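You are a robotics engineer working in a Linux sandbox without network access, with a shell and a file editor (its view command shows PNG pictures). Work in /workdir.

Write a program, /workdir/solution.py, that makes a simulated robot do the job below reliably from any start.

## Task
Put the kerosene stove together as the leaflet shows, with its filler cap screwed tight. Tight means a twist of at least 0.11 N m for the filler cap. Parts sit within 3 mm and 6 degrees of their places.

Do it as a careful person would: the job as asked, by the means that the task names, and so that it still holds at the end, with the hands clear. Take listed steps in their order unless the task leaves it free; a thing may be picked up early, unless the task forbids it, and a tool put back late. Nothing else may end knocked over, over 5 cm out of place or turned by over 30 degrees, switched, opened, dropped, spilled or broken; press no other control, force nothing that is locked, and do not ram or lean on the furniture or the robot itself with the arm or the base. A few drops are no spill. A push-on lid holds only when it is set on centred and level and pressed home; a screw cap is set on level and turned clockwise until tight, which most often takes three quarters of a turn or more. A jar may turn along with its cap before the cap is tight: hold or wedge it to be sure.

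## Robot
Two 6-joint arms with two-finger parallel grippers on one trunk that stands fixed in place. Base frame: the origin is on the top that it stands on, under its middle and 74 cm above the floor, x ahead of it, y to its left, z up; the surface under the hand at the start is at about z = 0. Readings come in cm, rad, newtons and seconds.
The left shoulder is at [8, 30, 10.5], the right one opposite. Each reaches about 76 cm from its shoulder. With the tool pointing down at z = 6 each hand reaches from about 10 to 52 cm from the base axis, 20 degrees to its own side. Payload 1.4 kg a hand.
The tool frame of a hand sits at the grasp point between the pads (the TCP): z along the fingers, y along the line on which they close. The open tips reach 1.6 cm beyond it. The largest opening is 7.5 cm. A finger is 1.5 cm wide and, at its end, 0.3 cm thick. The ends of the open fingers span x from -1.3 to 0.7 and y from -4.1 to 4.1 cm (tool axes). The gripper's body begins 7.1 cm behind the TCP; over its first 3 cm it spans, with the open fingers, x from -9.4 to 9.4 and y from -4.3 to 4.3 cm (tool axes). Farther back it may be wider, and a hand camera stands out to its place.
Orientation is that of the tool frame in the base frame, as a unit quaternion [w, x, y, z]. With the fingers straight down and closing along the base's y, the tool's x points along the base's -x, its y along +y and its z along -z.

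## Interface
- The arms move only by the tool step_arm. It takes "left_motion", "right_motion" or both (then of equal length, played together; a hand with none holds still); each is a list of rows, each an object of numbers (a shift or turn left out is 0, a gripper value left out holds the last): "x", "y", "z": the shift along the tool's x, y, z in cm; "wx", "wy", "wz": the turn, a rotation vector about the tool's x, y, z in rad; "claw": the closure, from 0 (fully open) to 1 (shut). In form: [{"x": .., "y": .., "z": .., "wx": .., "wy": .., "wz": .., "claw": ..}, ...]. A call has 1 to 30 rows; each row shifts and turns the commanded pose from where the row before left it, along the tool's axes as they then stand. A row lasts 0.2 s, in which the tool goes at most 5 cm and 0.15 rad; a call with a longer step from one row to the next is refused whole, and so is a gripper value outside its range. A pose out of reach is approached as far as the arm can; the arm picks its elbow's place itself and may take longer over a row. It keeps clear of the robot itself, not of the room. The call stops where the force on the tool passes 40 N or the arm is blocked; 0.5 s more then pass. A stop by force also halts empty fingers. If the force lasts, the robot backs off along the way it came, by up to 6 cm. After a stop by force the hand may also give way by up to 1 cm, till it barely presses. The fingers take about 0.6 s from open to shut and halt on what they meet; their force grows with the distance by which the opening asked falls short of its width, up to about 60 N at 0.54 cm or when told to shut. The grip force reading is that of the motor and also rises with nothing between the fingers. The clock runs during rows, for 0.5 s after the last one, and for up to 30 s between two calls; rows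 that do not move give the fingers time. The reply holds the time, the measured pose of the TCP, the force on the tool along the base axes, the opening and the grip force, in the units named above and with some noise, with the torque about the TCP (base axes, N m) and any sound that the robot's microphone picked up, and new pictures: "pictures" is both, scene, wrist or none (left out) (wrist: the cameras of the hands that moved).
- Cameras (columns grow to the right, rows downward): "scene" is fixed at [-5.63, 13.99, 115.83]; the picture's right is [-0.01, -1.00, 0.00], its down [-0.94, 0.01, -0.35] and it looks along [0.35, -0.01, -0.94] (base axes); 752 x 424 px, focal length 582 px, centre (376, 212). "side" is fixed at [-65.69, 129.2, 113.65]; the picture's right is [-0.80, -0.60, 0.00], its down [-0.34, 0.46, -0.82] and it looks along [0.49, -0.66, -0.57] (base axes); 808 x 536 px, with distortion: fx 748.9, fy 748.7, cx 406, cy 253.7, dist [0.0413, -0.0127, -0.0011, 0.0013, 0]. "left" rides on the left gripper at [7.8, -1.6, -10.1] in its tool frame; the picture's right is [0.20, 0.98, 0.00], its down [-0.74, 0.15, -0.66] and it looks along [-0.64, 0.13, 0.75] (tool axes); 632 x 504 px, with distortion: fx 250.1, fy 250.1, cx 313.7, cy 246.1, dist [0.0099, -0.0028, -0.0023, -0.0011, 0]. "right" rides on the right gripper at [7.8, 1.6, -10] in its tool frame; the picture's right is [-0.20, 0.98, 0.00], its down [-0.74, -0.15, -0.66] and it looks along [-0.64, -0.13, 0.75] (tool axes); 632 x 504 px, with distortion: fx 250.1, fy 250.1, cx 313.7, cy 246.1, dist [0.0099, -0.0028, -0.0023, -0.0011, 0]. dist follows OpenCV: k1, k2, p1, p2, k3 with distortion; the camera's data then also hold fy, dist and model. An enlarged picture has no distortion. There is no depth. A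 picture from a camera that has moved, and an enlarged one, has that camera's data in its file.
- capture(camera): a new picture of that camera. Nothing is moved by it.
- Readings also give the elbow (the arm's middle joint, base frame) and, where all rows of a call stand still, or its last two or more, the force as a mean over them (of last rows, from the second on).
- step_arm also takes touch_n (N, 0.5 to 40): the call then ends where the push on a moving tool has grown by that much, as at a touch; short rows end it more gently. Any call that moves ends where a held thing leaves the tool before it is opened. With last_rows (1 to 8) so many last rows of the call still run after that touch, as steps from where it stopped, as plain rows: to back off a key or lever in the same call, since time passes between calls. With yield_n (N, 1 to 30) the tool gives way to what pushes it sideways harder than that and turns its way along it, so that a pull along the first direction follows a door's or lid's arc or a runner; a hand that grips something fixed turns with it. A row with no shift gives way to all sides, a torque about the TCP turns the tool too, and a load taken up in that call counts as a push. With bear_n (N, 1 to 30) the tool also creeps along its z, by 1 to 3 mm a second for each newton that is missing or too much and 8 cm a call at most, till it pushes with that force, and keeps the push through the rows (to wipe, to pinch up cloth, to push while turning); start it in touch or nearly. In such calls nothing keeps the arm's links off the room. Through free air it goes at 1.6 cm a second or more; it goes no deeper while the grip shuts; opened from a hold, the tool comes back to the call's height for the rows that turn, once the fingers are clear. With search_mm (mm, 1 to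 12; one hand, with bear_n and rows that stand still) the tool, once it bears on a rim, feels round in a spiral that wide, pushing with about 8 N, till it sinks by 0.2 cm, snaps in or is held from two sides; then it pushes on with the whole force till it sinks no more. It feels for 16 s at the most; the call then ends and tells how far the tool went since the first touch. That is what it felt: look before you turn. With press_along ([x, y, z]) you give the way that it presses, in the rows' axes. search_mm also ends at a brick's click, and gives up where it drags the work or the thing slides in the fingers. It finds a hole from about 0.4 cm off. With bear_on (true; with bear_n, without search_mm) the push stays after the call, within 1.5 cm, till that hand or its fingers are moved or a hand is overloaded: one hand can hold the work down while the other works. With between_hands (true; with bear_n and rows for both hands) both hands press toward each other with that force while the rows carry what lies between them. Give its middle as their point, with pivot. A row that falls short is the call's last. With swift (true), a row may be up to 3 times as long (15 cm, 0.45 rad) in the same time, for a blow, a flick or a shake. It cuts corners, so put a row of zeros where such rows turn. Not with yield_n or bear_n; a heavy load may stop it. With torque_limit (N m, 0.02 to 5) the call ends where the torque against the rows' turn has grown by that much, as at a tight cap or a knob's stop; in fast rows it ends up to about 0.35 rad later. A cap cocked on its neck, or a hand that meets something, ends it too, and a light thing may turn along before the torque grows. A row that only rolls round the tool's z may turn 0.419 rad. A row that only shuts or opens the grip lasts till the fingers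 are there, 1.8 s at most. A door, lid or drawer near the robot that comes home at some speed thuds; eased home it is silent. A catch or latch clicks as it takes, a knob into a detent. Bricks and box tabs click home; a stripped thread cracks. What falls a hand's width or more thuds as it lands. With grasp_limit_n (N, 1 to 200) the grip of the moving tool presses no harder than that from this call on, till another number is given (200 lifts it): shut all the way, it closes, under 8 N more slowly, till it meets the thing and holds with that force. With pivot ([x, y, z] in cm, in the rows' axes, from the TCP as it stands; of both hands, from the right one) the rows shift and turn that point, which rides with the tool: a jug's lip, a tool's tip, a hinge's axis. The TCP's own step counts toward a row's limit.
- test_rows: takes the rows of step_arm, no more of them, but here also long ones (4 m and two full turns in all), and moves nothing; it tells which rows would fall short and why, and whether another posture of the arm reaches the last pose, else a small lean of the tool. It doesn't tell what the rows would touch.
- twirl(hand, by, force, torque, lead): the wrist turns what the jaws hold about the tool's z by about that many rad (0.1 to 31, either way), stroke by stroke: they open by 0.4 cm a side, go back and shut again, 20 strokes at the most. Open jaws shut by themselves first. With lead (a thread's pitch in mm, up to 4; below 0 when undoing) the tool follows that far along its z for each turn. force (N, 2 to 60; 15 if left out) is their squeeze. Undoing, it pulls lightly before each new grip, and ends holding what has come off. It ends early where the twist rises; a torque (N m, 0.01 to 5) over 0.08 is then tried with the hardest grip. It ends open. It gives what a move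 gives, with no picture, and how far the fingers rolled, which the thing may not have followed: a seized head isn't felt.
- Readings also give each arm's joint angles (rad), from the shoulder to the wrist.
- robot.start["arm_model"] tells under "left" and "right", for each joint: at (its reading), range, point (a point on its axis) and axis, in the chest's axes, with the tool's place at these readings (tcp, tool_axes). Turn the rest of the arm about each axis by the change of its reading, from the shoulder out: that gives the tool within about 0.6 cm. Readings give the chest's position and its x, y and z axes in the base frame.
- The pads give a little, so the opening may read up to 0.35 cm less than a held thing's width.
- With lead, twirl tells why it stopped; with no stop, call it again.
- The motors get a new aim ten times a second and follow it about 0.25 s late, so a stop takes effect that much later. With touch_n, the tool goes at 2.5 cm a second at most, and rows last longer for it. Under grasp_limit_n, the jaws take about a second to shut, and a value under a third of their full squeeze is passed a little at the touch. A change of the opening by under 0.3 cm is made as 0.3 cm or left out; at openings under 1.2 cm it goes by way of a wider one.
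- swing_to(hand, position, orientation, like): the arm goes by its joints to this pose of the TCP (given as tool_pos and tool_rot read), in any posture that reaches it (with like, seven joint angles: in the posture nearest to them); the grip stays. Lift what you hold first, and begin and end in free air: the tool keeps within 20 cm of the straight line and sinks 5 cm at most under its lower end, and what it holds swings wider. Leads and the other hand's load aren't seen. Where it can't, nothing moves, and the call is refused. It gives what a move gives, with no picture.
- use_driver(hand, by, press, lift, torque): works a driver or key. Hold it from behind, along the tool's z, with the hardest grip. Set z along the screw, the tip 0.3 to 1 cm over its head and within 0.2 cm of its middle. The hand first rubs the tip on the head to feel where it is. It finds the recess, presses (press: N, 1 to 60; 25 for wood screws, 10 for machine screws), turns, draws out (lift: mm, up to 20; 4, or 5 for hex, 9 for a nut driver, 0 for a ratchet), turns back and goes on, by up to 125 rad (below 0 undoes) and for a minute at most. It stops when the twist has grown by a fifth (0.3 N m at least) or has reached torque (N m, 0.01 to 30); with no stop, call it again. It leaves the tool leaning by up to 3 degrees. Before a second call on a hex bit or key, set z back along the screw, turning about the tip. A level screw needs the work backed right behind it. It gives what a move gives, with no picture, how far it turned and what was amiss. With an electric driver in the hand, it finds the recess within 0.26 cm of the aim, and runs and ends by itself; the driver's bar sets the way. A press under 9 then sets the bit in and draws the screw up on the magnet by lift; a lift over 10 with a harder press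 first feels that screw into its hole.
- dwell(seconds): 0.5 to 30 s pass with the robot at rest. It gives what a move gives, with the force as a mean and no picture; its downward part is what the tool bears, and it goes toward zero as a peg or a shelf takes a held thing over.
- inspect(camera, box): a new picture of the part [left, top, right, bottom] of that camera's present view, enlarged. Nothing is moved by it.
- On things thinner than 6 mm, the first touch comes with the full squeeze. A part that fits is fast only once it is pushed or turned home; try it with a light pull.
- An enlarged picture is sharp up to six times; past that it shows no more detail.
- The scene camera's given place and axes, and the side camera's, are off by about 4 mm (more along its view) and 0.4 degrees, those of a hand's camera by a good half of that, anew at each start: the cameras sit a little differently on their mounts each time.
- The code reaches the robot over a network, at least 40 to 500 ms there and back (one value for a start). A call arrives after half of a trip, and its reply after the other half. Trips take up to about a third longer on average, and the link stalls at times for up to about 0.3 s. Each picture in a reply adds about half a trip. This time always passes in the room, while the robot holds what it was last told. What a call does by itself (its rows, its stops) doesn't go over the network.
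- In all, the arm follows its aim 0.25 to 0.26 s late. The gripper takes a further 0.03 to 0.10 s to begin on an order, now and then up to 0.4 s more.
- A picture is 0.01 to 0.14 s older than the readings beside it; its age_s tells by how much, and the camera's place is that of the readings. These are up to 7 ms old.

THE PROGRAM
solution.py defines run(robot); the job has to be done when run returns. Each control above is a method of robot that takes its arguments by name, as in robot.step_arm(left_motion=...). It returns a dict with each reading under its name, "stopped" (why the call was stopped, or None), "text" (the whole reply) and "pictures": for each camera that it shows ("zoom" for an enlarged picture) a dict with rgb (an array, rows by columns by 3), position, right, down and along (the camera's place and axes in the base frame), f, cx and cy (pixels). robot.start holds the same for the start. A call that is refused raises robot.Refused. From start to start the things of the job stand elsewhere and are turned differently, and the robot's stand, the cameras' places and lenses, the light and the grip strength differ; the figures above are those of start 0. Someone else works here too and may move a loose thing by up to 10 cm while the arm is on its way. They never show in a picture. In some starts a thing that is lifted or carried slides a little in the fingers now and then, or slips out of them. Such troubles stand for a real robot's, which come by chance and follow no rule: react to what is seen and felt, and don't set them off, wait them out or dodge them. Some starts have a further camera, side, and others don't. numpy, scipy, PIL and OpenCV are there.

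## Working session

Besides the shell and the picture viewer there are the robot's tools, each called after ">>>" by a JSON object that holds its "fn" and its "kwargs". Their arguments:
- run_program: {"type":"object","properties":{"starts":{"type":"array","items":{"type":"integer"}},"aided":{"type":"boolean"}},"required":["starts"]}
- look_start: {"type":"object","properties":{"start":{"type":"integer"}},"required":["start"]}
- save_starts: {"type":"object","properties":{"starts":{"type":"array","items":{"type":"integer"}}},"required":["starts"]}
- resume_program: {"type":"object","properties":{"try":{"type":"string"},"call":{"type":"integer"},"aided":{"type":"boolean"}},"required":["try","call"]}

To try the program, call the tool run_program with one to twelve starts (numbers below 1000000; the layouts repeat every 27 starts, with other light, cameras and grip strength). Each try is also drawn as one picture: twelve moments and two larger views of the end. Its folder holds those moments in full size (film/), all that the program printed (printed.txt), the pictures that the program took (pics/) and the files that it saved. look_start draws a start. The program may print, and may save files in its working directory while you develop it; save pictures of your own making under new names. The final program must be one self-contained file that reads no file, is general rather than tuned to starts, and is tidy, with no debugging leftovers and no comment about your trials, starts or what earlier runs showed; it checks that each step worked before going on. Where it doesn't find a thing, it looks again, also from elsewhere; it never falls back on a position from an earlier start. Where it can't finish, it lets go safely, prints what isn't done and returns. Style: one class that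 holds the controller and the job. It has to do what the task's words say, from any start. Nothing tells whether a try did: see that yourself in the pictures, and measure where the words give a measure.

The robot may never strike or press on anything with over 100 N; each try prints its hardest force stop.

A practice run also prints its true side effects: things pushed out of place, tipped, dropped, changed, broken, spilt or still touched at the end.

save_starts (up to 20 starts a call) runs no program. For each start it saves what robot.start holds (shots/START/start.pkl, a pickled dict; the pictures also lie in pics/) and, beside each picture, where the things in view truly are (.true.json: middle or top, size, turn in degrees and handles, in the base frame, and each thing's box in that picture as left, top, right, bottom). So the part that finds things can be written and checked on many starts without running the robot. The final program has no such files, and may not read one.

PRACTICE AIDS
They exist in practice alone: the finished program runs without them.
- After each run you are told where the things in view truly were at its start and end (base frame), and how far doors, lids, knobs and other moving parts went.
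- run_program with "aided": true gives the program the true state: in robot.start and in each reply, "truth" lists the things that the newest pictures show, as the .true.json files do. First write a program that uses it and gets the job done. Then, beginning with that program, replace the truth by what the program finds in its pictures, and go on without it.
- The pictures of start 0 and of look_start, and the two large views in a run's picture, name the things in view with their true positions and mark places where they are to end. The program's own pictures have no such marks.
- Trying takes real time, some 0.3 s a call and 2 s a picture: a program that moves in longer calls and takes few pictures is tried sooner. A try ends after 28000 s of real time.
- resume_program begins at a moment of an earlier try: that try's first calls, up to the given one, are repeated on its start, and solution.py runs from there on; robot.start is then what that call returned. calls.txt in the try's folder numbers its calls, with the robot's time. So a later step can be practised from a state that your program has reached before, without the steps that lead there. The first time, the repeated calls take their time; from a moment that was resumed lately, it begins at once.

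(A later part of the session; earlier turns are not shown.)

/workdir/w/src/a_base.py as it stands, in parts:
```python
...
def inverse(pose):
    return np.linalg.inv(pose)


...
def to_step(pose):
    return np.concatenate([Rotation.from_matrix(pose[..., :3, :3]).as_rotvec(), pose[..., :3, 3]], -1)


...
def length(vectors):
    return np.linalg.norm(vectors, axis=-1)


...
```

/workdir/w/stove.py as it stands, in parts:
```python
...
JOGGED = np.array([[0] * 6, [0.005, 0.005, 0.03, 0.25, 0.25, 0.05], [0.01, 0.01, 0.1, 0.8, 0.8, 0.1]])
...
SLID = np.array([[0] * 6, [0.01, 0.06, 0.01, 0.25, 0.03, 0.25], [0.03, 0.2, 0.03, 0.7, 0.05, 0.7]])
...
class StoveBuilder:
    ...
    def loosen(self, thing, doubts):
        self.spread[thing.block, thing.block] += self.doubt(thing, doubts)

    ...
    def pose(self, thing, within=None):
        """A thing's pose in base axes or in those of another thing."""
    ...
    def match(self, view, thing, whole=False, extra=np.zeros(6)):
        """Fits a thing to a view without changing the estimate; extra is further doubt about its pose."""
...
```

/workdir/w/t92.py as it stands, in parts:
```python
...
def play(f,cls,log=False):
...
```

View /tmp/m.png

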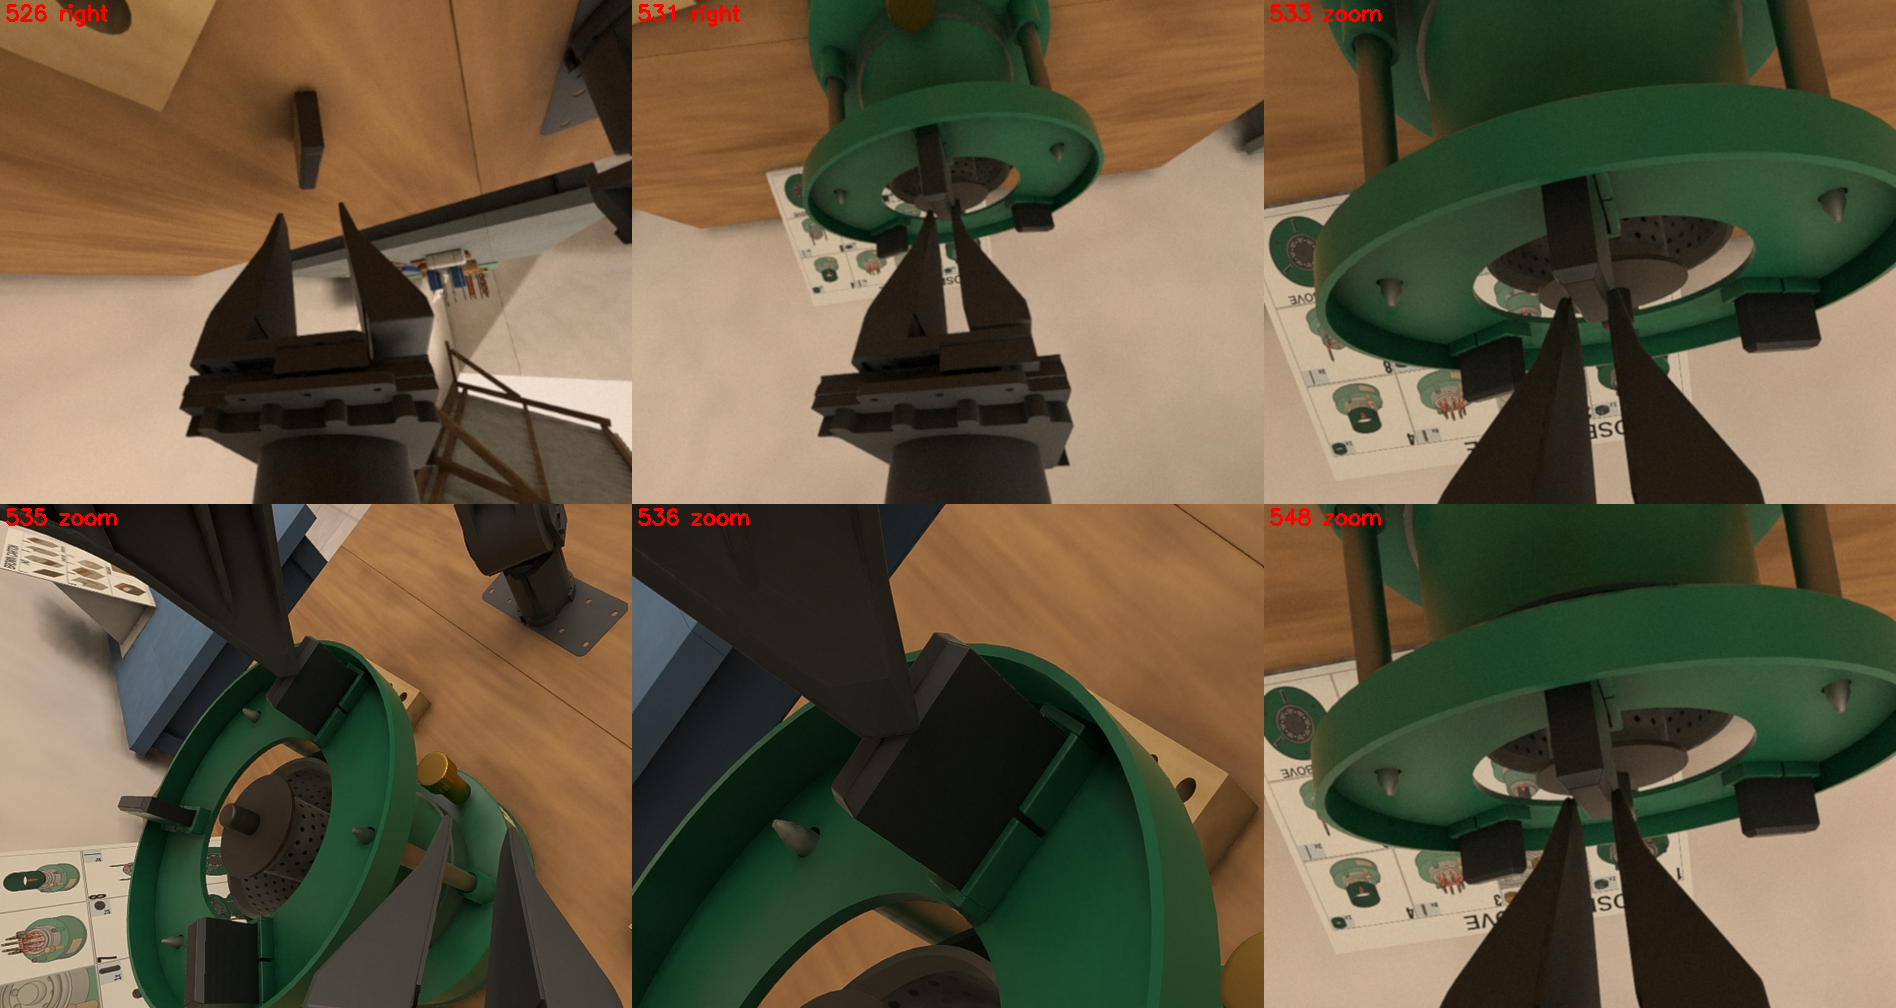

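```bash
cd /workdir/w && sed -n 1,400p src/b_est.py
```

```text
# How each kind is sought: the levels of its outline, the angle over which that repeats, the room it needs.
SOUGHT = {"tank": ((6.07, 8.7), 0, 10), "plate": ((2.1, 0.5), 0, 8), "drum": ((7.8,), 0, 6.5),
          "wide sleeve": ((9.8,), 0, 4.5), "narrow sleeve": ((11.4,), 0, 2.2), "spreader": ((1.3,), 0, 2.5),
          "wick rack": ((2.4, 7.04), np.pi, 3), "leg rack": ((3.4, 14.27), np.pi, 2), "cap": ((1.46,), 0, 1),
          "support": ((3.45,), np.pi, 0.8)}
# How the things that can fall over come to lie, with their middle over the origin.
LYING = {kind: shift(z=height) @ turn(0, np.pi / 2) @ shift(z=-SHAPES[kind].height / 2)
         for kind, height in {"wick tube": 0.6, "leg": 0.7, "narrow sleeve": 2.82, "support": 0.56}.items()}
# Marks along the rods, by which a fallen one is known: height, radius and hue (0 for steel or wick, 1 for brass).
RODS = {"leg": np.array([(z, 0.7, 0) for z in (0.25, *np.linspace(0.7, 13.1, 12))] + [(13.9, 0.35, 0), (14.35, 0.25, 0)]),
        "wick tube": np.array([(z, 0.6, 1) for z in np.linspace(0.3, 4.9, 7)] + [(5.85, 0.5, 0)])}
FALLEN = np.array([0.03, 0.03, 0.06, 0.4, 0.4, 0.1])
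ON_TABLE = (0.002, 0.002, 0.03, 0.4, 0.4, 0.02)
# Growing doubts about a thing that was jogged, one that sits askew and one that slid in the fingers.
JOGGED = np.array([[0] * 6, [0.005, 0.005, 0.03, 0.25, 0.25, 0.05], [0.01, 0.01, 0.1, 0.8, 0.8, 0.1]])
ASKEW = np.array([[0] * 6, [0.04, 0.04, 0.04, 0.15, 0.15, 0.2], [0.12, 0.12, 0.12, 0.4, 0.4, 0.6]])
SLID = np.array([[0] * 6, [0.01, 0.06, 0.01, 0.25, 0.03, 0.25], [0.03, 0.2, 0.03, 0.7, 0.05, 0.7]])
ALONG_PADS = np.array([0, 1, 0, 1, 0, 1])
MODEL_NOISE = np.diag([0.002] * 3 + [0.015] * 3) ** 2
TILTS = (-0.15, 0.05, 0.2, 0.35, 0.5, 0.65, 0.85)
MORE_TILTS = (-0.7, -0.5, -0.35, *TILTS, 0.75, 0.95)
STEEP = (-2.2, -1.85, -1.5, -1.25, -1.0, -0.8, -0.55, 0.85, 1.05, 1.2, 1.35, 1.55, 1.85, 2.15, 2.4)
# Usual value and doubt of the joints' offsets, scale errors, play and sag.
ARM_ERRORS = np.array([(0, 0.015)] * 3 + [(0, 0.045)] * 3
                      + [(scale, 0.006) for scale in (-0.002, 0.005, -0.004, -0.001, -0.007, 0)]
                      + [(0.0022, 0.001)] + [(0.001, 0.001)] * 5 + [(0.003, 0.005), (0.01, 0.007), (0.004, 0.01)])
MID_POSTURE = np.array([0, 0.4, 1.5, 1.0, 0, 0])
ARM_DRIFT = np.array([0.0015, 0.0015, 0.0015, 0.0025, 0.0025, 0.003])


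def make_grips(kind, tips, width, opening, offsets=(0.0,), yaws=range(0, 360, 15), tilts=TILTS, cost=0.0,
               swivels=(), cants=(), short=0.0):
    """Ways to take a standing thing: the fingertips' height, the width held and the opening before.

    The fingers close on a line at an offset from the thing's axis.  Each grip can be had at several yaws.
    A small thing may be taken askew, as the fingers turn it while they close: swivelled about its axis, or canted.
    Steeply tilted grips that stop short of the axis also reach a thing that lies on the table.
    The play tells in which of the six ways the held thing can shift: broad faces stay flat on the pads.
    """
    wall, yaws, balls, grips = width < 1, np.radians(yaws), hand_balls(opening), []
    play = ALONG_PADS if kind == "support" and width < 2 else np.ones(6)
    for offset, tilt in product(offsets, tilts):
        pad = shift(-short * np.sign(tilt), offset, tips + 0.9 * np.cos(tilt) + 0.7 * abs(np.sin(tilt)))
        pose = pad @ turn(1, np.pi - tilt) @ shift(0.5 * wall, 0, -0.7)
        angles = np.array(list(product(*([0, *some, *np.negative(some)] for some in (swivels, cants)))))
        hinge = shift(z=0.7 + 0.6 * tips * (tilts is not STEEP))
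        skews = inverse(pose) @ turn(2, angles[:, 0]) @ pose @ hinge @ turn(0, angles[:, 1]) @ inverse(hinge)
        gaps = np.array([[(distance_to(SHAPES[kind], apply(turn(2, yaw) @ pose @ skew, balls[:, :3])) - balls[:, 3]).min()
                          for yaw in yaws] for skew in skews])
        if gaps.max() > 0.1:
            costs = np.where(gaps > 0.1, cost + min(abs(tilt - 0.2), 0.7) + 7 * abs(angles).sum(1)[:, None], np.inf)
            grips.append(Record(pose=pose, yaws=yaws, skews=skews, costs=costs, tilt=tilt, wall=wall, width=width, play=play,
                                rough=tilts is STEEP, opening=opening, release=min(1.1 * width + 0.9, FULL_OPENING)))
    return grips


GRIPS = {
    "cap": make_grips("cap", 0.3, 3.1, 5.0, tilts=(0, 0.15, 0.3, 0.45, 0.6)),
    "wick tube": make_grips("wick tube", 3.9, 1.2, 2.6),
    "drum": make_grips("drum", 5.8, 0.3, 2.4, (7.66, -7.66)),
    "wide sleeve": make_grips("wide sleeve", 8.0, 0.3, 2.2, (5.78, -5.78)),
    "narrow sleeve": make_grips("narrow sleeve", 9.4, 5.64, 7.4)
    + make_grips("narrow sleeve", 9.9, 0.3, 2.0, (2.67, -2.67), cost=2),
    "spreader": make_grips("spreader", 1.6, 1.58, 3.4),
    "leg": make_grips("leg", 10.6, 1.4, 3.0) + make_grips("leg", 7.5, 1.4, 3.0)
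    + make_grips("leg", 11.8, 1.4, 3.0, tilts=(0.42, 0.58, 0.75, 1.0), cost=1),
    "plate": make_grips("plate", 0.12, 5.95, 7.5, (9.52,), (60, 180, 300))
    + make_grips("plate", 0.12, 5.95, 7.5, (-9.52,), (0, 120, 240))
    + make_grips("plate", 0.65, 0.3, 2.4, (12.35, -12.35), cost=4),
    "support": make_grips("support", 1.5, 1.12, 3.2, yaws=(0, 180), tilts=MORE_TILTS[3:], swivels=(0.25,))
    + make_grips("support", 2.2, 1.12, 3.0, yaws=(0, 180), tilts=MORE_TILTS, cost=1.5, swivels=(0.25,), cants=(0.16, 0.32))
    + make_grips("support", 2.0, 1.12, 4.2, yaws=(0, 180), tilts=MORE_TILTS, cost=1.5, swivels=(0.45, 0.65), cants=(0.2,))
    + make_grips("support", 1.8, 1.12, 3.8, yaws=(0, 180), tilts=MORE_TILTS, cost=4, swivels=(0.25,), cants=(0.45, 0.58))
    + make_grips("support", 2.0, 4.3, 6.2, yaws=(90, 270), tilts=MORE_TILTS, cost=1.5),
}
# Further grips for things that have fallen.
RESCUE_GRIPS = {
    "cap": make_grips("cap", 0.4, 3.1, 4.2, tilts=MORE_TILTS, cost=2, cants=(0.25,)),
    "wick tube": sum((make_grips("wick tube", tips, 1.2, 2.6, tilts=STEEP, short=0.5) for tips in (0.4, 2.2, 3.7)), []),
    "narrow sleeve": sum((make_grips("narrow sleeve", tips, 5.64, 7.4, tilts=STEEP) for tips in (1.5, 5.0, 8.5)), []),
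    "spreader": make_grips("spreader", 1.7, 1.58, 2.8, tilts=MORE_TILTS, cost=2, cants=(0.2,)),
    "leg": sum((make_grips("leg", tips, 1.4, 2.8, tilts=STEEP, short=0.45) for tips in (1.0, 4.5, 7.5, 11.0)), []),
    "support": make_grips("support", 1.6, 4.3, 6.0, yaws=(90, 270), tilts=STEEP, swivels=(0.25,), cants=(0.25,), short=0.55),
}
# The turns after which a thing that is not round fits its place again.
SYMMETRY = {"plate": 2 * np.pi / 3, "support": np.pi}


def make_seat(parent, place, mouth=0.0, floor=0.0):
    """A place for a part in the axes of a parent; onward is the cost of getting on from there, if it is a stop on the way."""
    return Record(parent=parent, pose=place @ shift(z=floor), depth=mouth - floor, onward=0.0)


class Trouble(Exception):
    """A step that did not work; the suspect is a thing that may not be where it is thought to be."""

    def __init__(self, message, suspect=None):
        super().__init__(message)
        self.suspect = suspect


class Stopped(Trouble):
    """A move that the robot ended early."""


class NoWay(Trouble):
    """A move for which no plan is found."""


def missing(thing):
    return Trouble(f"the {thing.kind} is not where it was", thing)


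class StoveBuilder:
    """Finds the parts, plans the grips and carries out the leaflet's steps."""

    def __init__(self, robot):
        self.robot = robot
        self.reply = robot.start
        self.state, self.spread = np.zeros(0), np.zeros((0, 0))
        self.things = []
        self.table = None
        self.random = np.random.default_rng(0)
        self.scene = self.new_thing("camera", None, camera_pose(robot.start["pictures"]["scene"]),
                                    (0.007, 0.007, 0.007, 0.4, 0.4, 0.9))
        self.trunk = self.new_thing("trunk", None, np.eye(4), np.zeros(6))
        self.arms = [self.new_arm(side) for side in SHOULDER]
        self.leaflet, self.tank, self.plate, self.drum, self.wide, self.narrow, self.spreader, self.cap = (
            self.new_thing(kind) for kind in
            ("leaflet", "tank", "plate", "drum", "wide sleeve", "narrow sleeve", "spreader", "cap"))
        self.wick_rack, self.leg_rack = self.new_thing("wick rack"), self.new_thing("leg rack")
        self.wicks = [self.new_thing("wick tube", self.wick_rack, shift(*at, RACK_FLOOR), (0.02, 0.02, 0, 0.04, 0.04, 0.02))
                      for at in WICK_RACK_HOLES]
        self.legs = [self.new_thing("leg", self.leg_rack, shift(*at, RACK_FLOOR), (0.015, 0.015, 0, 0.04, 0.04, 0.02))
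                     for at in LEG_RACK_HOLES]
        self.supports = [self.new_thing("support") for _ in SLOTS]
        self.wall = self.new_thing("wall", self.leaflet, np.eye(4))
        self.loose = [thing for thing in self.things if thing.kind in SOUGHT or thing.kind in LYING]
        self.steps = self.leaflet_steps()

    # ------------------------------------------------------------ what is where

    def new_block(self, doubts):
        """Adds unknowns with these standard deviations to the filter."""
        block_ = slice(len(self.state), len(self.state) + len(doubts))
        self.state = np.pad(self.state, (0, len(doubts)))
        self.spread = np.pad(self.spread, (0, len(doubts)))
        self.spread[block_, block_] = np.diag(np.square(doubts))
        return block_

    def new_thing(self, kind, parent=None, base=None, doubts=np.zeros(6)):
        thing = Record(kind=kind, shape=SHAPES.get(kind), parent=parent, base=base, block=self.new_block(doubts),
                       arm=None, seat=None, last=np.zeros(3), lead=None, views=[], failures=0)
        self.things.append(thing)
        return thing

    def new_arm(self, side):
        """An arm's unknowns: its joints' errors, the place of its foot and that of its camera."""
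        joints = read_joints(self.reply, side)
        arm = Record(side=side, stand=shift(*SHOULDER[side]), joints=joints, way=joints[None], play=np.zeros(6),
                     command=joints, in_step=False, bias=np.zeros(6), droop=np.zeros(6), friction=np.ones(6),
                     opening=self.reply[side + "_grip_width"], held=None, grip=None, shunned=[],
                     errors=self.new_block(ARM_ERRORS[:, 1]), drift=self.new_block(ARM_DRIFT))
        self.state[arm.errors] = ARM_ERRORS[:, 0]
        arm.foot = self.new_thing("foot", None, arm.stand, (0.006, 0.008, 0.001, 2, 2, 2))
        arm.hand = self.new_thing("hand", arm.foot, np.eye(4))
        arm.hand.arm = arm
        arm.body = self.new_thing("arm", None, np.eye(4))
        arm.body.shape = arm_shape(arm.stand, joints)
        mount = inverse(read_tool(self.reply, side)) @ camera_pose(self.reply["pictures"][side])
        arm.camera = self.new_thing("camera", arm.hand, mount, (0.003, 0.003, 0.003, 0.15, 0.15, 0.3))
        self.measure(arm.hand, tool_pose(arm.stand, joints), (1, 1, 1, 0.25, 0.25, 0.25))
        return arm

    def other(self, arm):
        return self.arms[arm is self.arms[0]]

    def measure(self, thing, pose, doubts):
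        """Takes in that a thing is at a pose, within doubts in the thing's axes."""
        now, slopes = self.frame(thing)
        slopes = adjoint(inverse(now)) @ slopes
        gain = np.linalg.solve(slopes @ self.spread @ slopes.T + np.diag(np.square(doubts)), slopes @ self.spread).T
        self.state += gain @ to_step(inverse(now) @ pose)
        self.spread -= gain @ slopes @ self.spread

    def put(self, thing, parent, base, doubts=np.zeros(6)):
        """Starts a thing's estimate anew, at a pose in the axes of its parent."""
        thing.parent, thing.base = parent, base
        self.state[thing.block] = self.spread[thing.block] = self.spread[:, thing.block] = 0
        self.spread[thing.block, thing.block] = self.doubt(thing, doubts)

    def doubt(self, thing, doubts):
        """Covariance of a thing's pose from doubts in its parent's axes; a held thing turns about the grasp point."""
        carry = inverse(thing.base)
        if thing.parent is None or not thing.parent.arm:
            carry[:3, 3] = 0
        return adjoint(carry) @ np.diag(np.square(doubts)) @ adjoint(carry).T

    def loosen(self, thing, doubts):
        self.spread[thing.block, thing.block] += self.doubt(thing, doubts)

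    def joint_errors(self, arm, joints, play):
        """Matrix that gives, from the filter's state, what the true joints differ from their readings."""
        errors = np.zeros((6, len(self.state)))
        errors[:, arm.drift] = np.eye(6)
        errors[:, arm.errors] = np.c_[np.eye(6), np.diag(joints - MID_POSTURE), np.diag(play),
                                      np.eye(6)[:, 1:4] * gravity_load(joints)]
        return errors

    def true_joints(self, arm):
        return arm.joints + self.joint_errors(arm, arm.joints, arm.play) @ self.state

    def frame(self, thing):
        """A thing's pose, and the small step in base axes that each unknown gives it."""
        if thing is None:
            return np.eye(4), np.zeros((6, len(self.state)))
        pose, slopes = self.frame(thing.parent)
        if thing.arm:
            arm, joints = thing.arm, self.true_joints(thing.arm)
            return tool_pose(pose, joints), slopes + joint_screws(pose, joints) @ self.joint_errors(arm, arm.joints, arm.play)
        pose = pose @ thing.base @ to_pose(self.state[thing.block])
        slopes[:, thing.block] += adjoint(pose)
        return pose, slopes

    def pose(self, thing, within=None):
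        """A thing's pose in base axes or in those of another thing."""
        if within is not None:
            return inverse(self.pose(within)) @ self.pose(thing)
        if thing is None:
            return np.eye(4)
        if thing.arm:
            return tool_pose(self.pose(thing.parent), self.true_joints(thing.arm))
        return self.pose(thing.parent) @ thing.base @ to_pose(self.state[thing.block])

    def known(self, thing):
        return thing is None or (thing.base is not None and self.known(thing.parent))

    def solid_things(self):
        return [thing for thing in self.things if thing.shape and self.known(thing)]

    def family(self, thing):
        """The thing and all that stands in it."""
        return [thing] + [member for child in self.things if child.parent is thing for member in self.family(child)]

    def root(self, thing):
        """The thing that carries this one and itself stands on the table or is held."""
        return self.root(thing.parent) if thing.parent in self.loose else thing

    def lose(self, thing):
        """Forgets a thing's pose, but not the place near which it was."""
        if self.known(thing):
            thing.last = self.pose(thing)[:3, 3]
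        thing.parent = thing.base = thing.seat = thing.lead = None
        thing.views = []

    def relative(self, view, thing):
        """A thing's pose in a view's camera axes, and how the unknowns move it in its own axes."""
        (camera, camera_slopes), (pose, slopes) = self.frame(view.camera), self.frame(thing)
        return inverse(camera) @ pose, adjoint(inverse(pose)) @ (slopes - camera_slopes)

    def hidden(self, view, points, ignored=None):
        """Which of these points in base axes the known things hide in a view."""
        eye, shown = self.pose(view.camera)[:3, 3], np.ones(len(points), bool)
        for thing in self.solid_things():
            if shown.any() and thing is not ignored and not (thing.kind == "arm" and view.camera is not self.scene):
                local = inverse(self.pose(thing))
                shown[shown] = ~hidden_by(thing.shape, apply(local, points[shown]), apply(local, eye))
        return ~shown

    def edges_in_view(self, view, thing, whole=False):
        """Edge points of a thing or of its whole family that nothing hides, in the thing's axes.

        Also gives their share of the points that the thing does not hide itself.
        """
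        camera, own = self.pose(view.camera), inverse(self.pose(thing))
        eye, points, tangents = camera[:3, 3], [], []
        for member in self.family(thing) if whole else [thing]:
            pose = self.pose(member)
            on_edge, along = outline(member.shape, apply(inverse(pose), eye))
            points.append(apply(pose, on_edge))
            tangents.append(along @ pose[:3, :3].T)
        points, tangents = np.vstack(points), np.vstack(tangents)
        ahead = apply(inverse(camera), points)
        facing = ~hidden_by(thing.shape, apply(own, points), apply(own, eye))
        keep = facing & in_picture(view, project(view, ahead)) & (ahead[:, 2] > 2)
        keep[keep] = ~self.hidden(view, points[keep], thing)
        return apply(own, points[keep]), tangents[keep] @ own[:3, :3].T, keep.sum() / max(facing.sum(), 1)

    def match(self, view, thing, whole=False, extra=np.zeros(6)):
        """Fits a thing to a view without changing the estimate; extra is further doubt about its pose."""
        points, tangents, shown = self.edges_in_view(view, thing, whole)
        if len(points) < 12:
            return Record(share=0.0, surprise=0.0, shown=0.0)
        pose, slopes = self.relative(view, thing)
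        spread = slopes @ self.spread @ slopes.T + MODEL_NOISE + self.doubt(thing, extra)
        fit = match_outline(view, pose, spread, points, tangents)
        fit.pose, fit.extra, fit.shown = pose @ to_pose(fit.step), extra, shown
        return fit

    def accept(self, view, thing, fit):
        """Takes a fit into the filter."""
        self.loosen(thing, fit.extra)
        before = self.state.copy()
        for _ in range(3):
            pose, slopes = self.relative(view, thing)
            spread = slopes @ self.spread @ slopes.T + MODEL_NOISE
            step = to_step(inverse(pose) @ fit.pose) + slopes @ (self.state - before)
            self.state = before + self.spread @ slopes.T @ np.linalg.solve(spread, step)
        gain = self.spread @ slopes.T
        self.spread = self.spread - gain @ np.linalg.solve(np.eye(6) + fit.information @ spread, fit.information) @ gain.T
        self.spread = (self.spread + self.spread.T) / 2

    def see(self, view, thing, least=0.4, shown=0.0, whole=False, extras=JOGGED[:1]):
        """Whether the thing shows where it is expected, within one of the extra doubts; if so, the estimate is improved."""
        best = Record(merit=-1.0)
        for rank, extra in enumerate(extras):
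            fit = self.match(view, thing, whole, extra)
            fit.merit = fit.share - 0.14 * rank - 0.006 * max(fit.surprise - 20, 0) if fit.shown > shown else 0.0
            fit.rank = rank
            best = max(best, fit, key=lambda one: one.merit)
            if best.merit > 0.66:
                break
        if best.shown > shown: self.note("  see", thing.kind, best.merit > least, f"share {best.share:.2f} shown {best.shown:.2f} sur {best.surprise:.0f} rank {best.rank}", best.step * 10)
        if best.merit > least:
            self.accept(view, thing, best)
        return best.merit > least

    def note(self, *words):
        print(f"[{self.robot.n if hasattr(type(self.robot), '_put') else ''}]", *[np.round(w, 2) if isinstance(w, (np.ndarray, float)) else w for w in words], flush=True)

    def hand_view(self, arm, point=None, zoom=1.0):
        """A picture from a hand's camera, which may be enlarged around a point in base axes."""
        if zoom < 1.2:
            picture = self.robot.capture(camera=arm.side)["pictures"][arm.side]
        else:
            whole = make_view(self.robot.start["pictures"][arm.side], arm.camera)
            size = np.array(whole.rgb.shape[1::-1])
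            middle, part = project(whole, apply(inverse(self.pose(arm.camera)), point)), size / min(zoom, 6)
            low = np.clip(middle - part / 2, 0, size - part).astype(int)
            box = [*low.tolist(), *(low + part).astype(int).tolist()]
            picture = self.robot.inspect(camera=arm.side, box=box)["pictures"]["zoom"]
        view = make_view(picture, arm.camera)
        view.blocked = np.logical_or(*(finger_mask(view, self.pose(one.hand, arm.camera), one.opening) for one in self.arms))
        return view

    def see_fingers(self, view, arm):
        """The fingers' outline tells how the camera sits on the hand."""
        shape, view = finger_shape(arm.opening), Record(**{**vars(view), "blocked": np.zeros_like(view.blocked)})
        pose, slopes = self.relative(view, arm.hand)
        fit = match_outline(view, pose, slopes @ self.spread @ slopes.T + MODEL_NOISE, shape.points, shape.tangents)
        self.note("fingers", fit.share, fit.surprise, fit.step * 10)
        if fit.share > 0.6:
            fit.pose, fit.extra, fit.information = pose @ to_pose(fit.step), np.zeros(6), 0.2 * fit.information
            self.accept(view, arm.hand, fit)

    def unsure(self, view, thing):
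        """How far off a thing may be, as seen from a camera."""
        slopes = self.relative(view, thing)[1][3:]
        return np.sqrt(np.trace(slopes @ self.spread @ slopes.T))

    def near(self, view, reach):
        """The things that stand on the table within reach of a camera, the largest first."""
        eye = self.pose(view.camera)[:3, 3]
        return sorted((thing for thing in self.loose if thing.parent is None and self.known(thing) and not self.is_lying(thing)
                       and length(self.pose(thing)[:3, 3] - eye) < reach + thing.shape.radius), key=lambda one: -one.shape.radius)

    def see_around(self, view, unsure=0.15):
        """Improves the estimates of the things on the table near the camera that are not known well; gives those seen."""
        return [thing for thing in self.near(view, 42) if self.unsure(view, thing) > unsure
                and self.see(view, thing, 0.55, shown=0.2 if thing is self.tank else 0.5, whole=True)]

    def has_gone(self, view, thing):
        """Whether a view that should show a thing well does not show it."""
        fit = self.match(view, thing, True, JOGGED[1])
        self.note("  check", thing.kind, fit.share, fit.shown, fit.surprise)
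        return fit.shown > 0.3 and fit.share < 0.3

    # ------------------------------------------------------------ finding things

    def scene_view(self):
        """The scene camera's picture, pieced together from enlarged parts."""
        picture = self.robot.capture(camera="scene")["pictures"]["scene"]
        height, width = picture["rgb"].shape[:2]
        view = make_view(picture, self.scene)
        view.rgb, view.blocked = np.zeros((3 * height, 3 * width, 3), np.uint8), np.zeros((3 * height, 3 * width), bool)
        view.focal, view.centre, view.dist = 3 * view.focal, 3 * view.centre + 1, None
        for column, row in product(range(3), repeat=2):
            left, top = int(column * 0.33 * width), int(row * 0.33 * height)
            box = [left, top, left + int(0.34 * width), top + int(0.34 * height)]
            tile = make_view(self.robot.inspect(camera="scene", box=box)["pictures"]["zoom"], self.scene)
            scale = view.focal / tile.focal
            cv2.warpAffine(tile.rgb, np.c_[np.diag(scale), view.centre - scale * tile.centre], view.rgb.shape[1::-1],
                           view.rgb, cv2.INTER_LINEAR, cv2.BORDER_TRANSPARENT)
        return view

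    def learn_table(self, view):
        """Notes the colour and extent of the table, and where the leaflet stands."""
        rgb = edge_map(view, self.pose(view.camera), 0)[1].astype(np.float32) + 4
        middle = rgb[np.ix_(abs(MAP_Y) < 40, abs(MAP_X - 30) < 25)].reshape(-1, 3)
```

```bash
cd /workdir/w && grep -n "^def " src/a_base.py | tr '\n' ' '; echo; awk '/^def match_outline/,/^def edge_map/' src/a_base.py | head -120; cat t92.py
```

```text
28:def turn(axis, angle): 40:def shift(x=0.0, y=0.0, z=0.0): 46:def planar(x, y, yaw=0.0, z=0.0): 50:def inverse(pose): 54:def to_pose(step): 61:def to_step(pose): 65:def apply(pose, points): 70:def adjoint(pose): 78:def rod_pose(foot, top): 84:def lean(pose): 89:def polar(radius, angle): 93:def length(vectors): 97:def unit(vectors): 119:def links(stand, joints): 131:def tool_pose(stand, joints): 135:def joint_screws(stand, joints): 140:def solve_joints(stand, pose): 160:def joint_room(joints): 165:def gravity_load(joints): 175:def joint_lag(joints): 181:def read_tool(reply, side): 187:def read_joints(reply, side): 194:def wrist_reach(joints): 200:def raised(stand, joints, height): 208:def densely(postures, step): 213:def shortest_way(stops, is_clear): 235:def paced(stand, postures, pace): 248:def rows_between(start, end): 258:def make_shape(rings=(), lines=(), rods=(), solids=(), boxes=(), spacing=0.25): 282:def sample_line(start, end, spacing): 288:def frame_lines(half_x, half_y, z, pose=np.eye(4)): 293:def block_lines(half_x, half_y, z0, z1): 298:def block(half_x, half_y, z0, z1, pose=np.eye(4)): 302:def sleeve_shape(inner, outer, height): 307:def rack_shape(half_x, half_y, height): 311:def finger_shape(opening): 390:def arm_shape(stand, joints): 397:def outline(shape, eye): 410:def hidden_by(shape, points, eye, skin=0.03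): 432:def distance_to(shape, points): 447:def hand_balls(opening): 459:def fingers_pass(shape, pose, tools, opening): 466:def shape_balls(shape, spacing=1.5): 480:def moved_balls(pose, balls): 485:def arm_balls(stand, joints, in_hand): 492:def body_gap(stand, joints, in_hand): 512:def camera_pose(picture): 519:def make_view(picture, camera): 526:def project(view, points): 539:def pick_pixels(image, pixels): 544:def channel_mean(image): 548:def gradients(rgb): 555:def edge_field(gx, gy, faint=0.03): 561:def doubled(normals): 565:def edge_geometry(view, pose, points, tangents): 574:def nearest_edges(grads, pixels, normals, reach): 592:def search_step(field, pixels, normals, moves, spread): 610:def match_outline(view, pose, spread, points, tangents): 638:def silhouette(view, bodies): 647:def edge_mask(view, pose, points, strokes): 653:def finger_mask(view, tool, opening): 662:def in_picture(view, pixels, border=4): 668:def metal_hues(rgb, wood): 681:def from_above(view, pose, height): 694:def to_map(image): 698:def edge_map(view, pose, height): 704:def level_merit(field, points, tangents, yaw): 716:def turning_merit(layers, turns): 726:def blots(rgb, size): 734:def best_turn(view, camera, pose, points, tangents): 749:def peaks(merit, yaws, count, apart=1.5): 757:def paint(mask, points, value): 
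def match_outline(view, pose, spread, points, tangents):
    """Fits edge points to a view, starting from a pose in camera axes with the given covariance.

    Returns the step to the best pose, the information gained and the share of points on an edge.
    """
    pixels, normals, moves = edge_geometry(view, pose, points, tangents)
    doubt = np.sqrt(np.einsum("nij,jk,nik->n", moves, spread, moves).mean())
    margin = 3.5 * doubt + 25
    low = np.maximum(pixels.min(0) - margin, 0).astype(int)
    high = (pixels.max(0) + margin).astype(int)
    window = np.s_[low[1]:high[1], low[0]:high[0]]
    grads = [grad * ~view.blocked[window][..., None] for grad in gradients(view.rgb[window])]
    step = search_step(edge_field(*grads), pixels - low, normals, moves, spread) if doubt > 1 else np.zeros(6)
    prior = np.linalg.inv(spread)
    for reach in (3.5, 2.5, 2.0, 1.5, 1.5):
        pixels, normals, moves = edge_geometry(view, pose @ to_pose(step), points, tangents)
        offset, strength = nearest_edges(grads, pixels - low, normals, reach)
        slopes = np.einsum("ni,nij->nj", normals, moves)
        change = np.zeros(6)
        for _ in range(4):
            weight = strength / (1 + ((offset - slopes @ change) / (0.35 * reach)) ** 2)
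            information = slopes.T @ (slopes * weight[:, None])
            change = np.linalg.solve(information + prior, slopes.T @ (weight * offset) - prior @ step)
        step = step + change
    share = np.mean(np.sqrt(strength) * (abs(offset - slopes @ change) < 0.9))
    return Record(step=step, information=information, share=share, surprise=step @ prior @ step, count=len(points))


def silhouette(view, bodies):
    """The pixels that convex bodies cover; their corners are given in camera axes."""
    mask = np.zeros(view.rgb.shape[:2], np.uint8)
    for body in bodies:
        if (body[:, 2] > 0.1 * length(body)).all():
            cv2.fillConvexPoly(mask, cv2.convexHull(project(view, body).round().astype(np.int32)), 1)
    return cv2.dilate(mask, np.ones((5, 5), np.uint8)) > 0


def edge_mask(view, pose, points, strokes):
    """The pixels under short strokes through edge points; their pose is given in camera axes."""
    ends = np.stack([project(view, apply(pose, points + side * strokes)) for side in (-1, 1)], 1)
    return cv2.polylines(np.zeros(view.rgb.shape[:2], np.uint8), list(ends.round().astype(np.int32)), False, 1, 5) > 0


def finger_mask(view, tool, opening):
    """The pixels that the gripper covers; the tool's pose is given in camera axes."""
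    bodies = [[(x, y, z) for x in (-9.7, 1.3) for y in (-10, 10) for z in (-5.7, -7.5)]]
    for side, levels in product((-1, 1), (((1.7, -0.8, 0.35), (-1.2, -3.2, 0.8)), ((-1.2, -3.2, 0.8), (-6, -7.5, 2.9)))):
        bodies.append([(x, side * (opening / 2 + y), z) for z, back, thick in levels for x in (back, 0.85)
                       for y in (0, thick)])
    return silhouette(view, [apply(tool, body) for body in bodies])


def in_picture(view, pixels, border=4):
    size = np.array(view.rgb.shape[1::-1])
    spots = np.clip(pixels.round(), 0, size - 1).astype(int)
    return ((pixels > border) & (pixels < size - 1 - border)).all(-1) & ~view.blocked[spots[..., 1], spots[..., 0]]


def metal_hues(rgb, wood):
    """How much each pixel has the hue of steel and that of brass, from 0 to 1; wood are pixels of the bare table."""
    hues = -np.diff(np.log(cv2.GaussianBlur(rgb.astype(np.float32), (0, 0), 1.3) + 6))
    red, yellow = cv2.split(hues - np.median(pick_pixels(hues, wood[None])[0], 0))
    return np.clip(np.dstack([(np.minimum(-red, -yellow) - 0.07) / 0.1 * (red > -0.7),
                              (yellow - 0.1) / 0.15 * (red > -0.4)]), 0, 1)


MAP_STEP = 0.3
MAP_X, MAP_Y = np.arange(-18, 90, MAP_STEP), np.arange(-96, 96, MAP_STEP)
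MAP_PLACES = np.dstack(np.meshgrid(MAP_X, MAP_Y))


def from_above(view, pose, height):
    """A view's picture as a map of the level at this height, at twice the maps' resolution."""
    x, y = np.meshgrid(*(np.linspace(axis[0] - MAP_STEP / 4, axis[-1] + MAP_STEP / 4, len(axis) // 4)
                         for axis in (MAP_X, MAP_Y)))
    size = 2 * len(MAP_X), 2 * len(MAP_Y)
    points = apply(inverse(pose), np.dstack([x, y, np.full_like(x, height)]))
    well_seen = (points[..., 2] > 0.5 * length(points[..., :2])) & (pose[2, 3] > 0.35 * length(points))
    pixels = np.where(well_seen[..., None], project(view, points), -1e5)
    grid = np.dstack(np.meshgrid(*(np.linspace(0, coarse - 1, fine) for coarse, fine in zip(x.shape[::-1], size))))
    pixels = pick_pixels(pixels.astype(np.float32), grid)
    return pick_pixels(view.rgb, pixels), cv2.erode(pick_pixels(np.uint8(~view.blocked), pixels), np.ones((7, 7), np.uint8))


def to_map(image):
    return cv2.resize(image, (len(MAP_X), len(MAP_Y)), interpolation=cv2.INTER_AREA)


def edge_map(view, pose, height):
"""t92.py KIND VARIANT.. : replays the looks of each set_in with variants; prints the miss when the part finally went in"""
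import sys,glob,pickle,io,contextlib,os,numpy as np
import stove
from stove import *
from px import *
import px
np.set_printoptions(suppress=True,linewidth=200)
_C={}
class R(Replay):
    def __init__(s,run,n):
        if run not in _C: _C[run]=Replay(run)
        s.__dict__.update(_C[run].__dict__); s.n=n
def play(f,cls,log=False):
    s,ev,ok=pickle.load(open(f,'rb')); d=pickle.loads(s); b=d['b']; job=d['job']; b.__class__=cls; b.robot=R(d['run'],d['n']); out=[]
    b.f=f
    if hasattr(b,'begin'): b.begin(job)
    with contextlib.redirect_stdout(sys.stdout if log else io.StringIO()):
        for e in ev:
            b.robot.n=e[1]
            try:
                if e[0]=='order':
                    for a,w in zip(b.arms,e[3]): a.way=w
                    b.order(e[2])
                elif e[0]=='aim': b.aim(job,job.arm if e[2] else b.other(job.arm),e[3])
                elif e[0]=='watch': b.before_watch(job)
                elif e[0]=='lowered':
                    out.append((e[2],to_step(inverse(b.above_seat(job,0))@b.pose(job.thing))))
            except Trouble as t: pass
    return job,ok,out
def main(V):
    kind=sys.argv[1]; names=sys.argv[2:]; res={v:[] for v in names}
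    for f in sorted(glob.glob(f'/workdir/states/{kind}*.pkl')):
        line=os.path.basename(f)[:-4].split('_',1)[1].replace('start',''); bad=False
        for v in names:
            job,ok,out=play(f,V[v],len(kind)>12)
            if not ok or not job.seat.parent: break
            m=out[-1][1]; res[v].append(m); bad|=max(abs(m[3:5]))>0.17 or abs(m[5])>0.2 or (kind[0]=='s' and abs(m[2])>0.06)
            line+=' | %3.0f %3.0f %3.0f %4.1f %4.1f %4.1f'%(*m[:3]*100,*m[3:]*10)
        else:
            if bad or len(out)>1: print(line,'w',job.grip.width,len(out))
    for v in names:
        a=np.array(res[v])*(100,100,100,10,10,10); print(v,len(a),'rms',np.sqrt((a**2).mean(0)).round(2),'med',np.median(abs(a),0).round(2))
class Cur(StoveBuilder):
    def before_watch(b,job): b.loosen(job.thing,SLID[1]/2)
class Blind(StoveBuilder):
    def before_watch(b,job): pass
    def see(b,view,thing,*a,**k):
        if thing.parent is not None and thing.parent.arm: return True
        return super().see(view,thing,*a,**k)
if __name__=='__main__': main(dict(cur=Cur,blind=Blind))
```

```bash
cd /workdir/w && du -sh ../states; df -h /workdir | tail -1; (for s in 76 73 74 75 77 78; do python3 mk4.py 026_start$s; done > /tmp/a1.txt 2>&1 &) ; for s in 79 82 83 95 96 97; do python3 mk4.py 026_start$s; done; cat /tmp/a1.txt
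```

```text
496M	../states
/dev/vda        252G   16G   66G  20% /
026_start79 492 493 68
026_start82 525 526 55
026_start83 524 525 60
026_start95 614 615 114
026_start96 521 522 59
026_start97 499 500 63
026_start76 800 801 130
026_start73 552 553 64
026_start74 569 570 60
026_start75 630 631 91
026_start77 500 501 67
```

```bash
cd /workdir/w && sed -n 592,608p src/a_base.py; cat > t95.py <<'EOF'
"""for each set_in: share of the held part at several slides along gravity, in every look before the first lowering"""
from t92 import *
class P(StoveBuilder):
    def before_watch(b,job): b.loosen(job.thing,SLID[1]*job.grip.play/3)
    def begin(b,job): b.h0=b.pose(job.thing,job.arm.hand); b.rows=[]; b.job=job
    def see(b,view,thing,least=0.4,shown=0.0,whole=False,extras=JOGGED[:1]):
        r=super().see(view,thing,least,shown,whole,extras)
        if thing is b.job.thing:
            f=b.match(view,thing)
            d=to_step(inverse(b.h0)@b.pose(thing,b.job.arm.hand))
            LOG.append((view.camera is b.job.arm.camera,r,f.share,f.shown,d,b.job.arm.opening))
        return r
LOG=[]
if __name__=='__main__':
    out={}
    for f in sorted(glob.glob(f'/workdir/states/{sys.argv[1]}*.pkl')):
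        LOG.clear()
        try: job,ok,o=play(f,P)
        except Exception as e: continue
        out[f]=(list(LOG),ok,o)
        if LOG and (max(length(l[4][3:]) for l in LOG)>0.4 or not ok or not all(l[1] for l in LOG[:4])):
            print(os.path.basename(f),ok,len(o),'w %.2f'%LOG[0][5],' '.join('%s%.2f%s'%('o' if l[0] else 's',l[2],'' if l[1] else '!') for l in LOG[:6]),np.round(LOG[0][4]*10,1),np.round(LOG[-1][4]*10,1),flush=True)
EOF
(python3 t95.py 'wi*026' > /tmp/a1.txt 2>&1 &); python3 t95.py '[a-v]*026'; sleep 20; cat /tmp/a1.txt
```

```text
def search_step(field, pixels, normals, moves, spread):
    """The step of a pose, drawn from its covariance, that lays its outline best on the edges."""
    every = slice(None, None, len(pixels) // 250 + 1)
    pixels, wanted, moves = pixels[every], doubled(normals[every]).astype(np.float32), moves[every]
    root = np.linalg.cholesky(spread)
    scale = np.sqrt(((moves @ root) ** 2).sum((1, 2)).mean())
    slopes = np.concatenate([moves @ root, pixels[..., None]], -1).transpose(1, 0, 2).astype(np.float32)
    random = np.random.default_rng(0)
    draws = random.normal(size=(int(np.clip(30 * scale ** 2, 300, 5000)), 6)) * 1.4
    for blur in [b for b in (5.0, 3.0) if scale > 2 * b] + [2.0, 1.3, 0.8, 0.8]:
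        spots = slopes @ np.c_[draws, np.ones(len(draws))].T.astype(np.float32)
        found = cv2.remap(cv2.GaussianBlur(field, (0, 0), blur), spots[0], spots[1], cv2.INTER_LINEAR)
        merit = (wanted[:, 0] @ found[..., 0] + wanted[:, 1] @ found[..., 1]) / len(wanted)
        best = draws[np.argsort(0.002 * (draws ** 2).sum(1) - merit)[:16]]
        draws = np.vstack([best, np.repeat(best, 40, 0) + random.normal(size=(640, 6)) * min(0.6, blur / scale)])
    return root @ best[0]

cap_026_start76_059.pkl True 1 w 3.03 o0.95 o0.82 [ 0.4  0.2 -0.  -0.9  2.4 -4.1] [ 0.3  0.2 -0.  -1.   2.4 -4.1]
drum_026_start73_283.pkl True 1 w 0.25 o0.87 o0.86 [-0.   0.1  0.5 -0.5  4.1 -1. ] [-0.   0.1  0.5 -0.5  4.1 -0.9]
drum_026_start74_291.pkl True 4 w 0.32 o0.88 o0.85 o0.84 o0.74 s0.68 o0.77 [-0.1  0.1  1.  -4.3  6.3  0.2] [-0.7 -0.3  1.  -0.7  0.9 -2.6]
drum_026_start76_298.pkl True 1 w 0.30 o0.83 o0.86 [ 0.1 -0.1  0.  -0.5  1.2  4.9] [ 0.1 -0.1  0.  -0.6  1.2  5. ]
drum_026_start82_257.pkl True 1 w 0.26 o0.89 o0.92 [ 0.2 -0.3  0.4  0.5  4.   2.6] [ 0.2 -0.3  0.4  0.5  4.   2.6]
drum_026_start83_267.pkl True 1 w 0.26 o0.94 s0.82 o0.92 [ 0.   0.1  0.6 -4.5  4.1 -1.5] [-0.   0.1  0.6 -4.7  3.5 -1.4]
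drum_026_start95_294.pkl True 1 w 0.25 o0.92 s0.79 o0.86 [-0.3  0.2 -0.6 -5.5  0.6  2.5] [-0.3  0.2 -0.5 -5.4  0.7  2.7]
leg_026_start73_386.pkl True 3 w 1.29 o0.56 o0.84 o0.68 o0.74 s0.91 s0.88 [ 0.  -0.  -0.   0.3 -0.1 -0.3] [ 0.1  0.1  0.   0.1  0.1 -1.7]
narrow_026_start74_373.pkl True 1 w 5.44 o0.92 o0.97 [ 0.6 -0.4  0.   3.   3.9 -3.7] [ 0.6 -0.4 -0.   3.   3.9 -3.7]
narrow_026_start77_292.pkl True 1 w 5.60 o0.90 o0.95 [-0.1  0.2  0.1 -2.7 -1.4 -2.8] [-0.1  0.3  0.1 -2.9 -1.4 -2.8]
plate_026_start76_440.pkl True 3 w 5.88 o0.57 o0.54 o0.53 o0.07! s0.76 [-0.   0.  -0.  -0.1 -0.3 -0.4] [ 0.2 -0.2 -0.3 -1.4 -4.3 -1.4]
plate_026_start77_389.pkl True 1 w 5.84 o0.32 o0.83 [ 0.1  0.2  0.1 -1.   0.3  1. ] [-0.4  0.2  0.   2.6 -0.3 -5. ]
support_026_start73_472.pkl True 1 w 1.14 o0.76 o0.80 s0.81 s0.47 [-0.   0.5  0.   0.2 -0.2 -6.1] [-0.1  0.4  0.   0.1 -0.4 -6.1]
support_026_start75_522.pkl True 1 w 1.16 o0.76 o0.76 s0.00! s0.00! [-0.   0.2 -0.  -0.6  0.1  2.9] [-0.   0.3 -0.  -1.1 -0.1  3.9]
support_026_start75_578.pkl False 0 w 1.12 o0.77 [ 0.   1.   0.1  1.2  0.1 -0.3] [ 0.   1.   0.1  1.2  0.1 -0.3]
support_026_start76_505.pkl True 1 w 4.32 o0.74 o0.76 s0.50 s0.68 [ 0.1 -0.   0.  -0.   0.7  0. ] [-0.2 -0.   0.  -0.   3.7 -0.8]
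support_026_start76_529.pkl False 8 w 1.08 o0.46 o0.35 s0.19! s0.22! o0.41 s0.27! [ 0.1  0.2 -0.   0.3  0.4 -0.2] [ 0.   0.5 -0.1 -3.4  0.4 -2.2]
support_026_start76_739.pkl True 1 w 4.32 o0.80 o0.74 [ 0.6  0.  -0.2 -0.3  3.8 -1.1] [ 0.7  0.1 -0.2 -0.4  3.9 -0.8]
support_026_start77_435.pkl True 1 w 1.14 o0.71 o0.69 s0.83 s0.91 [ 0.1 -0.   0.   3.4  0.4 -2.6] [ 0.1 -0.6  0.1  2.7  0.5 -4.6]
support_026_start77_466.pkl True 2 w 4.33 o0.74 o0.80 s0.87 s0.69 o0.72 s0.64 [ 1.2 -0.1 -0.1  0.1  1.8 -2.6] [ 0.  -0.1  0.1  0.  -1.7 -2.9]
support_026_start97_454.pkl True 1 w 4.34 o0.70 o0.58 s0.00! s0.00! [-0.  0. -0. -0.  0. -0.] [-0.   0.  -0.  -0.  -0.2  0.2]
wick_026_start76_259.pkl True 1 w 1.08 o0.54 o0.49 [-0.1 -0.1 -0.   0.7 -0.4 -0.2] [ 1.1 -0.4 -0.   2.5  4.8 -0.6]
wide_026_start74_335.pkl True 1 w 0.32 o0.82 o0.73 [ 0.4  0.2  0.4 -3.6  5.5 -0. ] [ 0.5  0.2  0.4 -3.6  5.5 -0.1]
wide_026_start75_350.pkl True 2 w 0.34 o0.86 o0.81 o0.81 [-0.3  0.2  0.2 -0.6 -2.9  3.2] [-0.3  0.2  0.2 -0.6 -2.7  3.3]
wide_026_start76_330.pkl True 1 w 0.33 o0.80 o0.89 [-0.2 -0.1 -0.9 -5.  -1.9  2.2] [-0.2 -0.1 -0.9 -4.9 -1.8  2.3]
wide_026_start79_294.pkl True 1 w 0.39 o0.86 o0.75 [ 0.1  0.  -1.  -7.3  0.8 -0.4] [ 0.1  0.  -1.  -7.3  0.8 -0.4]
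wide_026_start95_318.pkl True 1 w 0.36 o0.84 o0.84 [-0.1  0.1  1.1 -3.1  6.8 -0.3] [-0.1  0.1  1.1 -3.1  6.8 -0.3]
wide_026_start97_282.pkl True 3 w 0.38 o0.68 o0.78 o0.77 o0.83 s0.90 [-0.   0.  -0.6 -3.7  1.5  1.4] [-0.1 -0.  -0.7 -6.3  3.   2. ]
```

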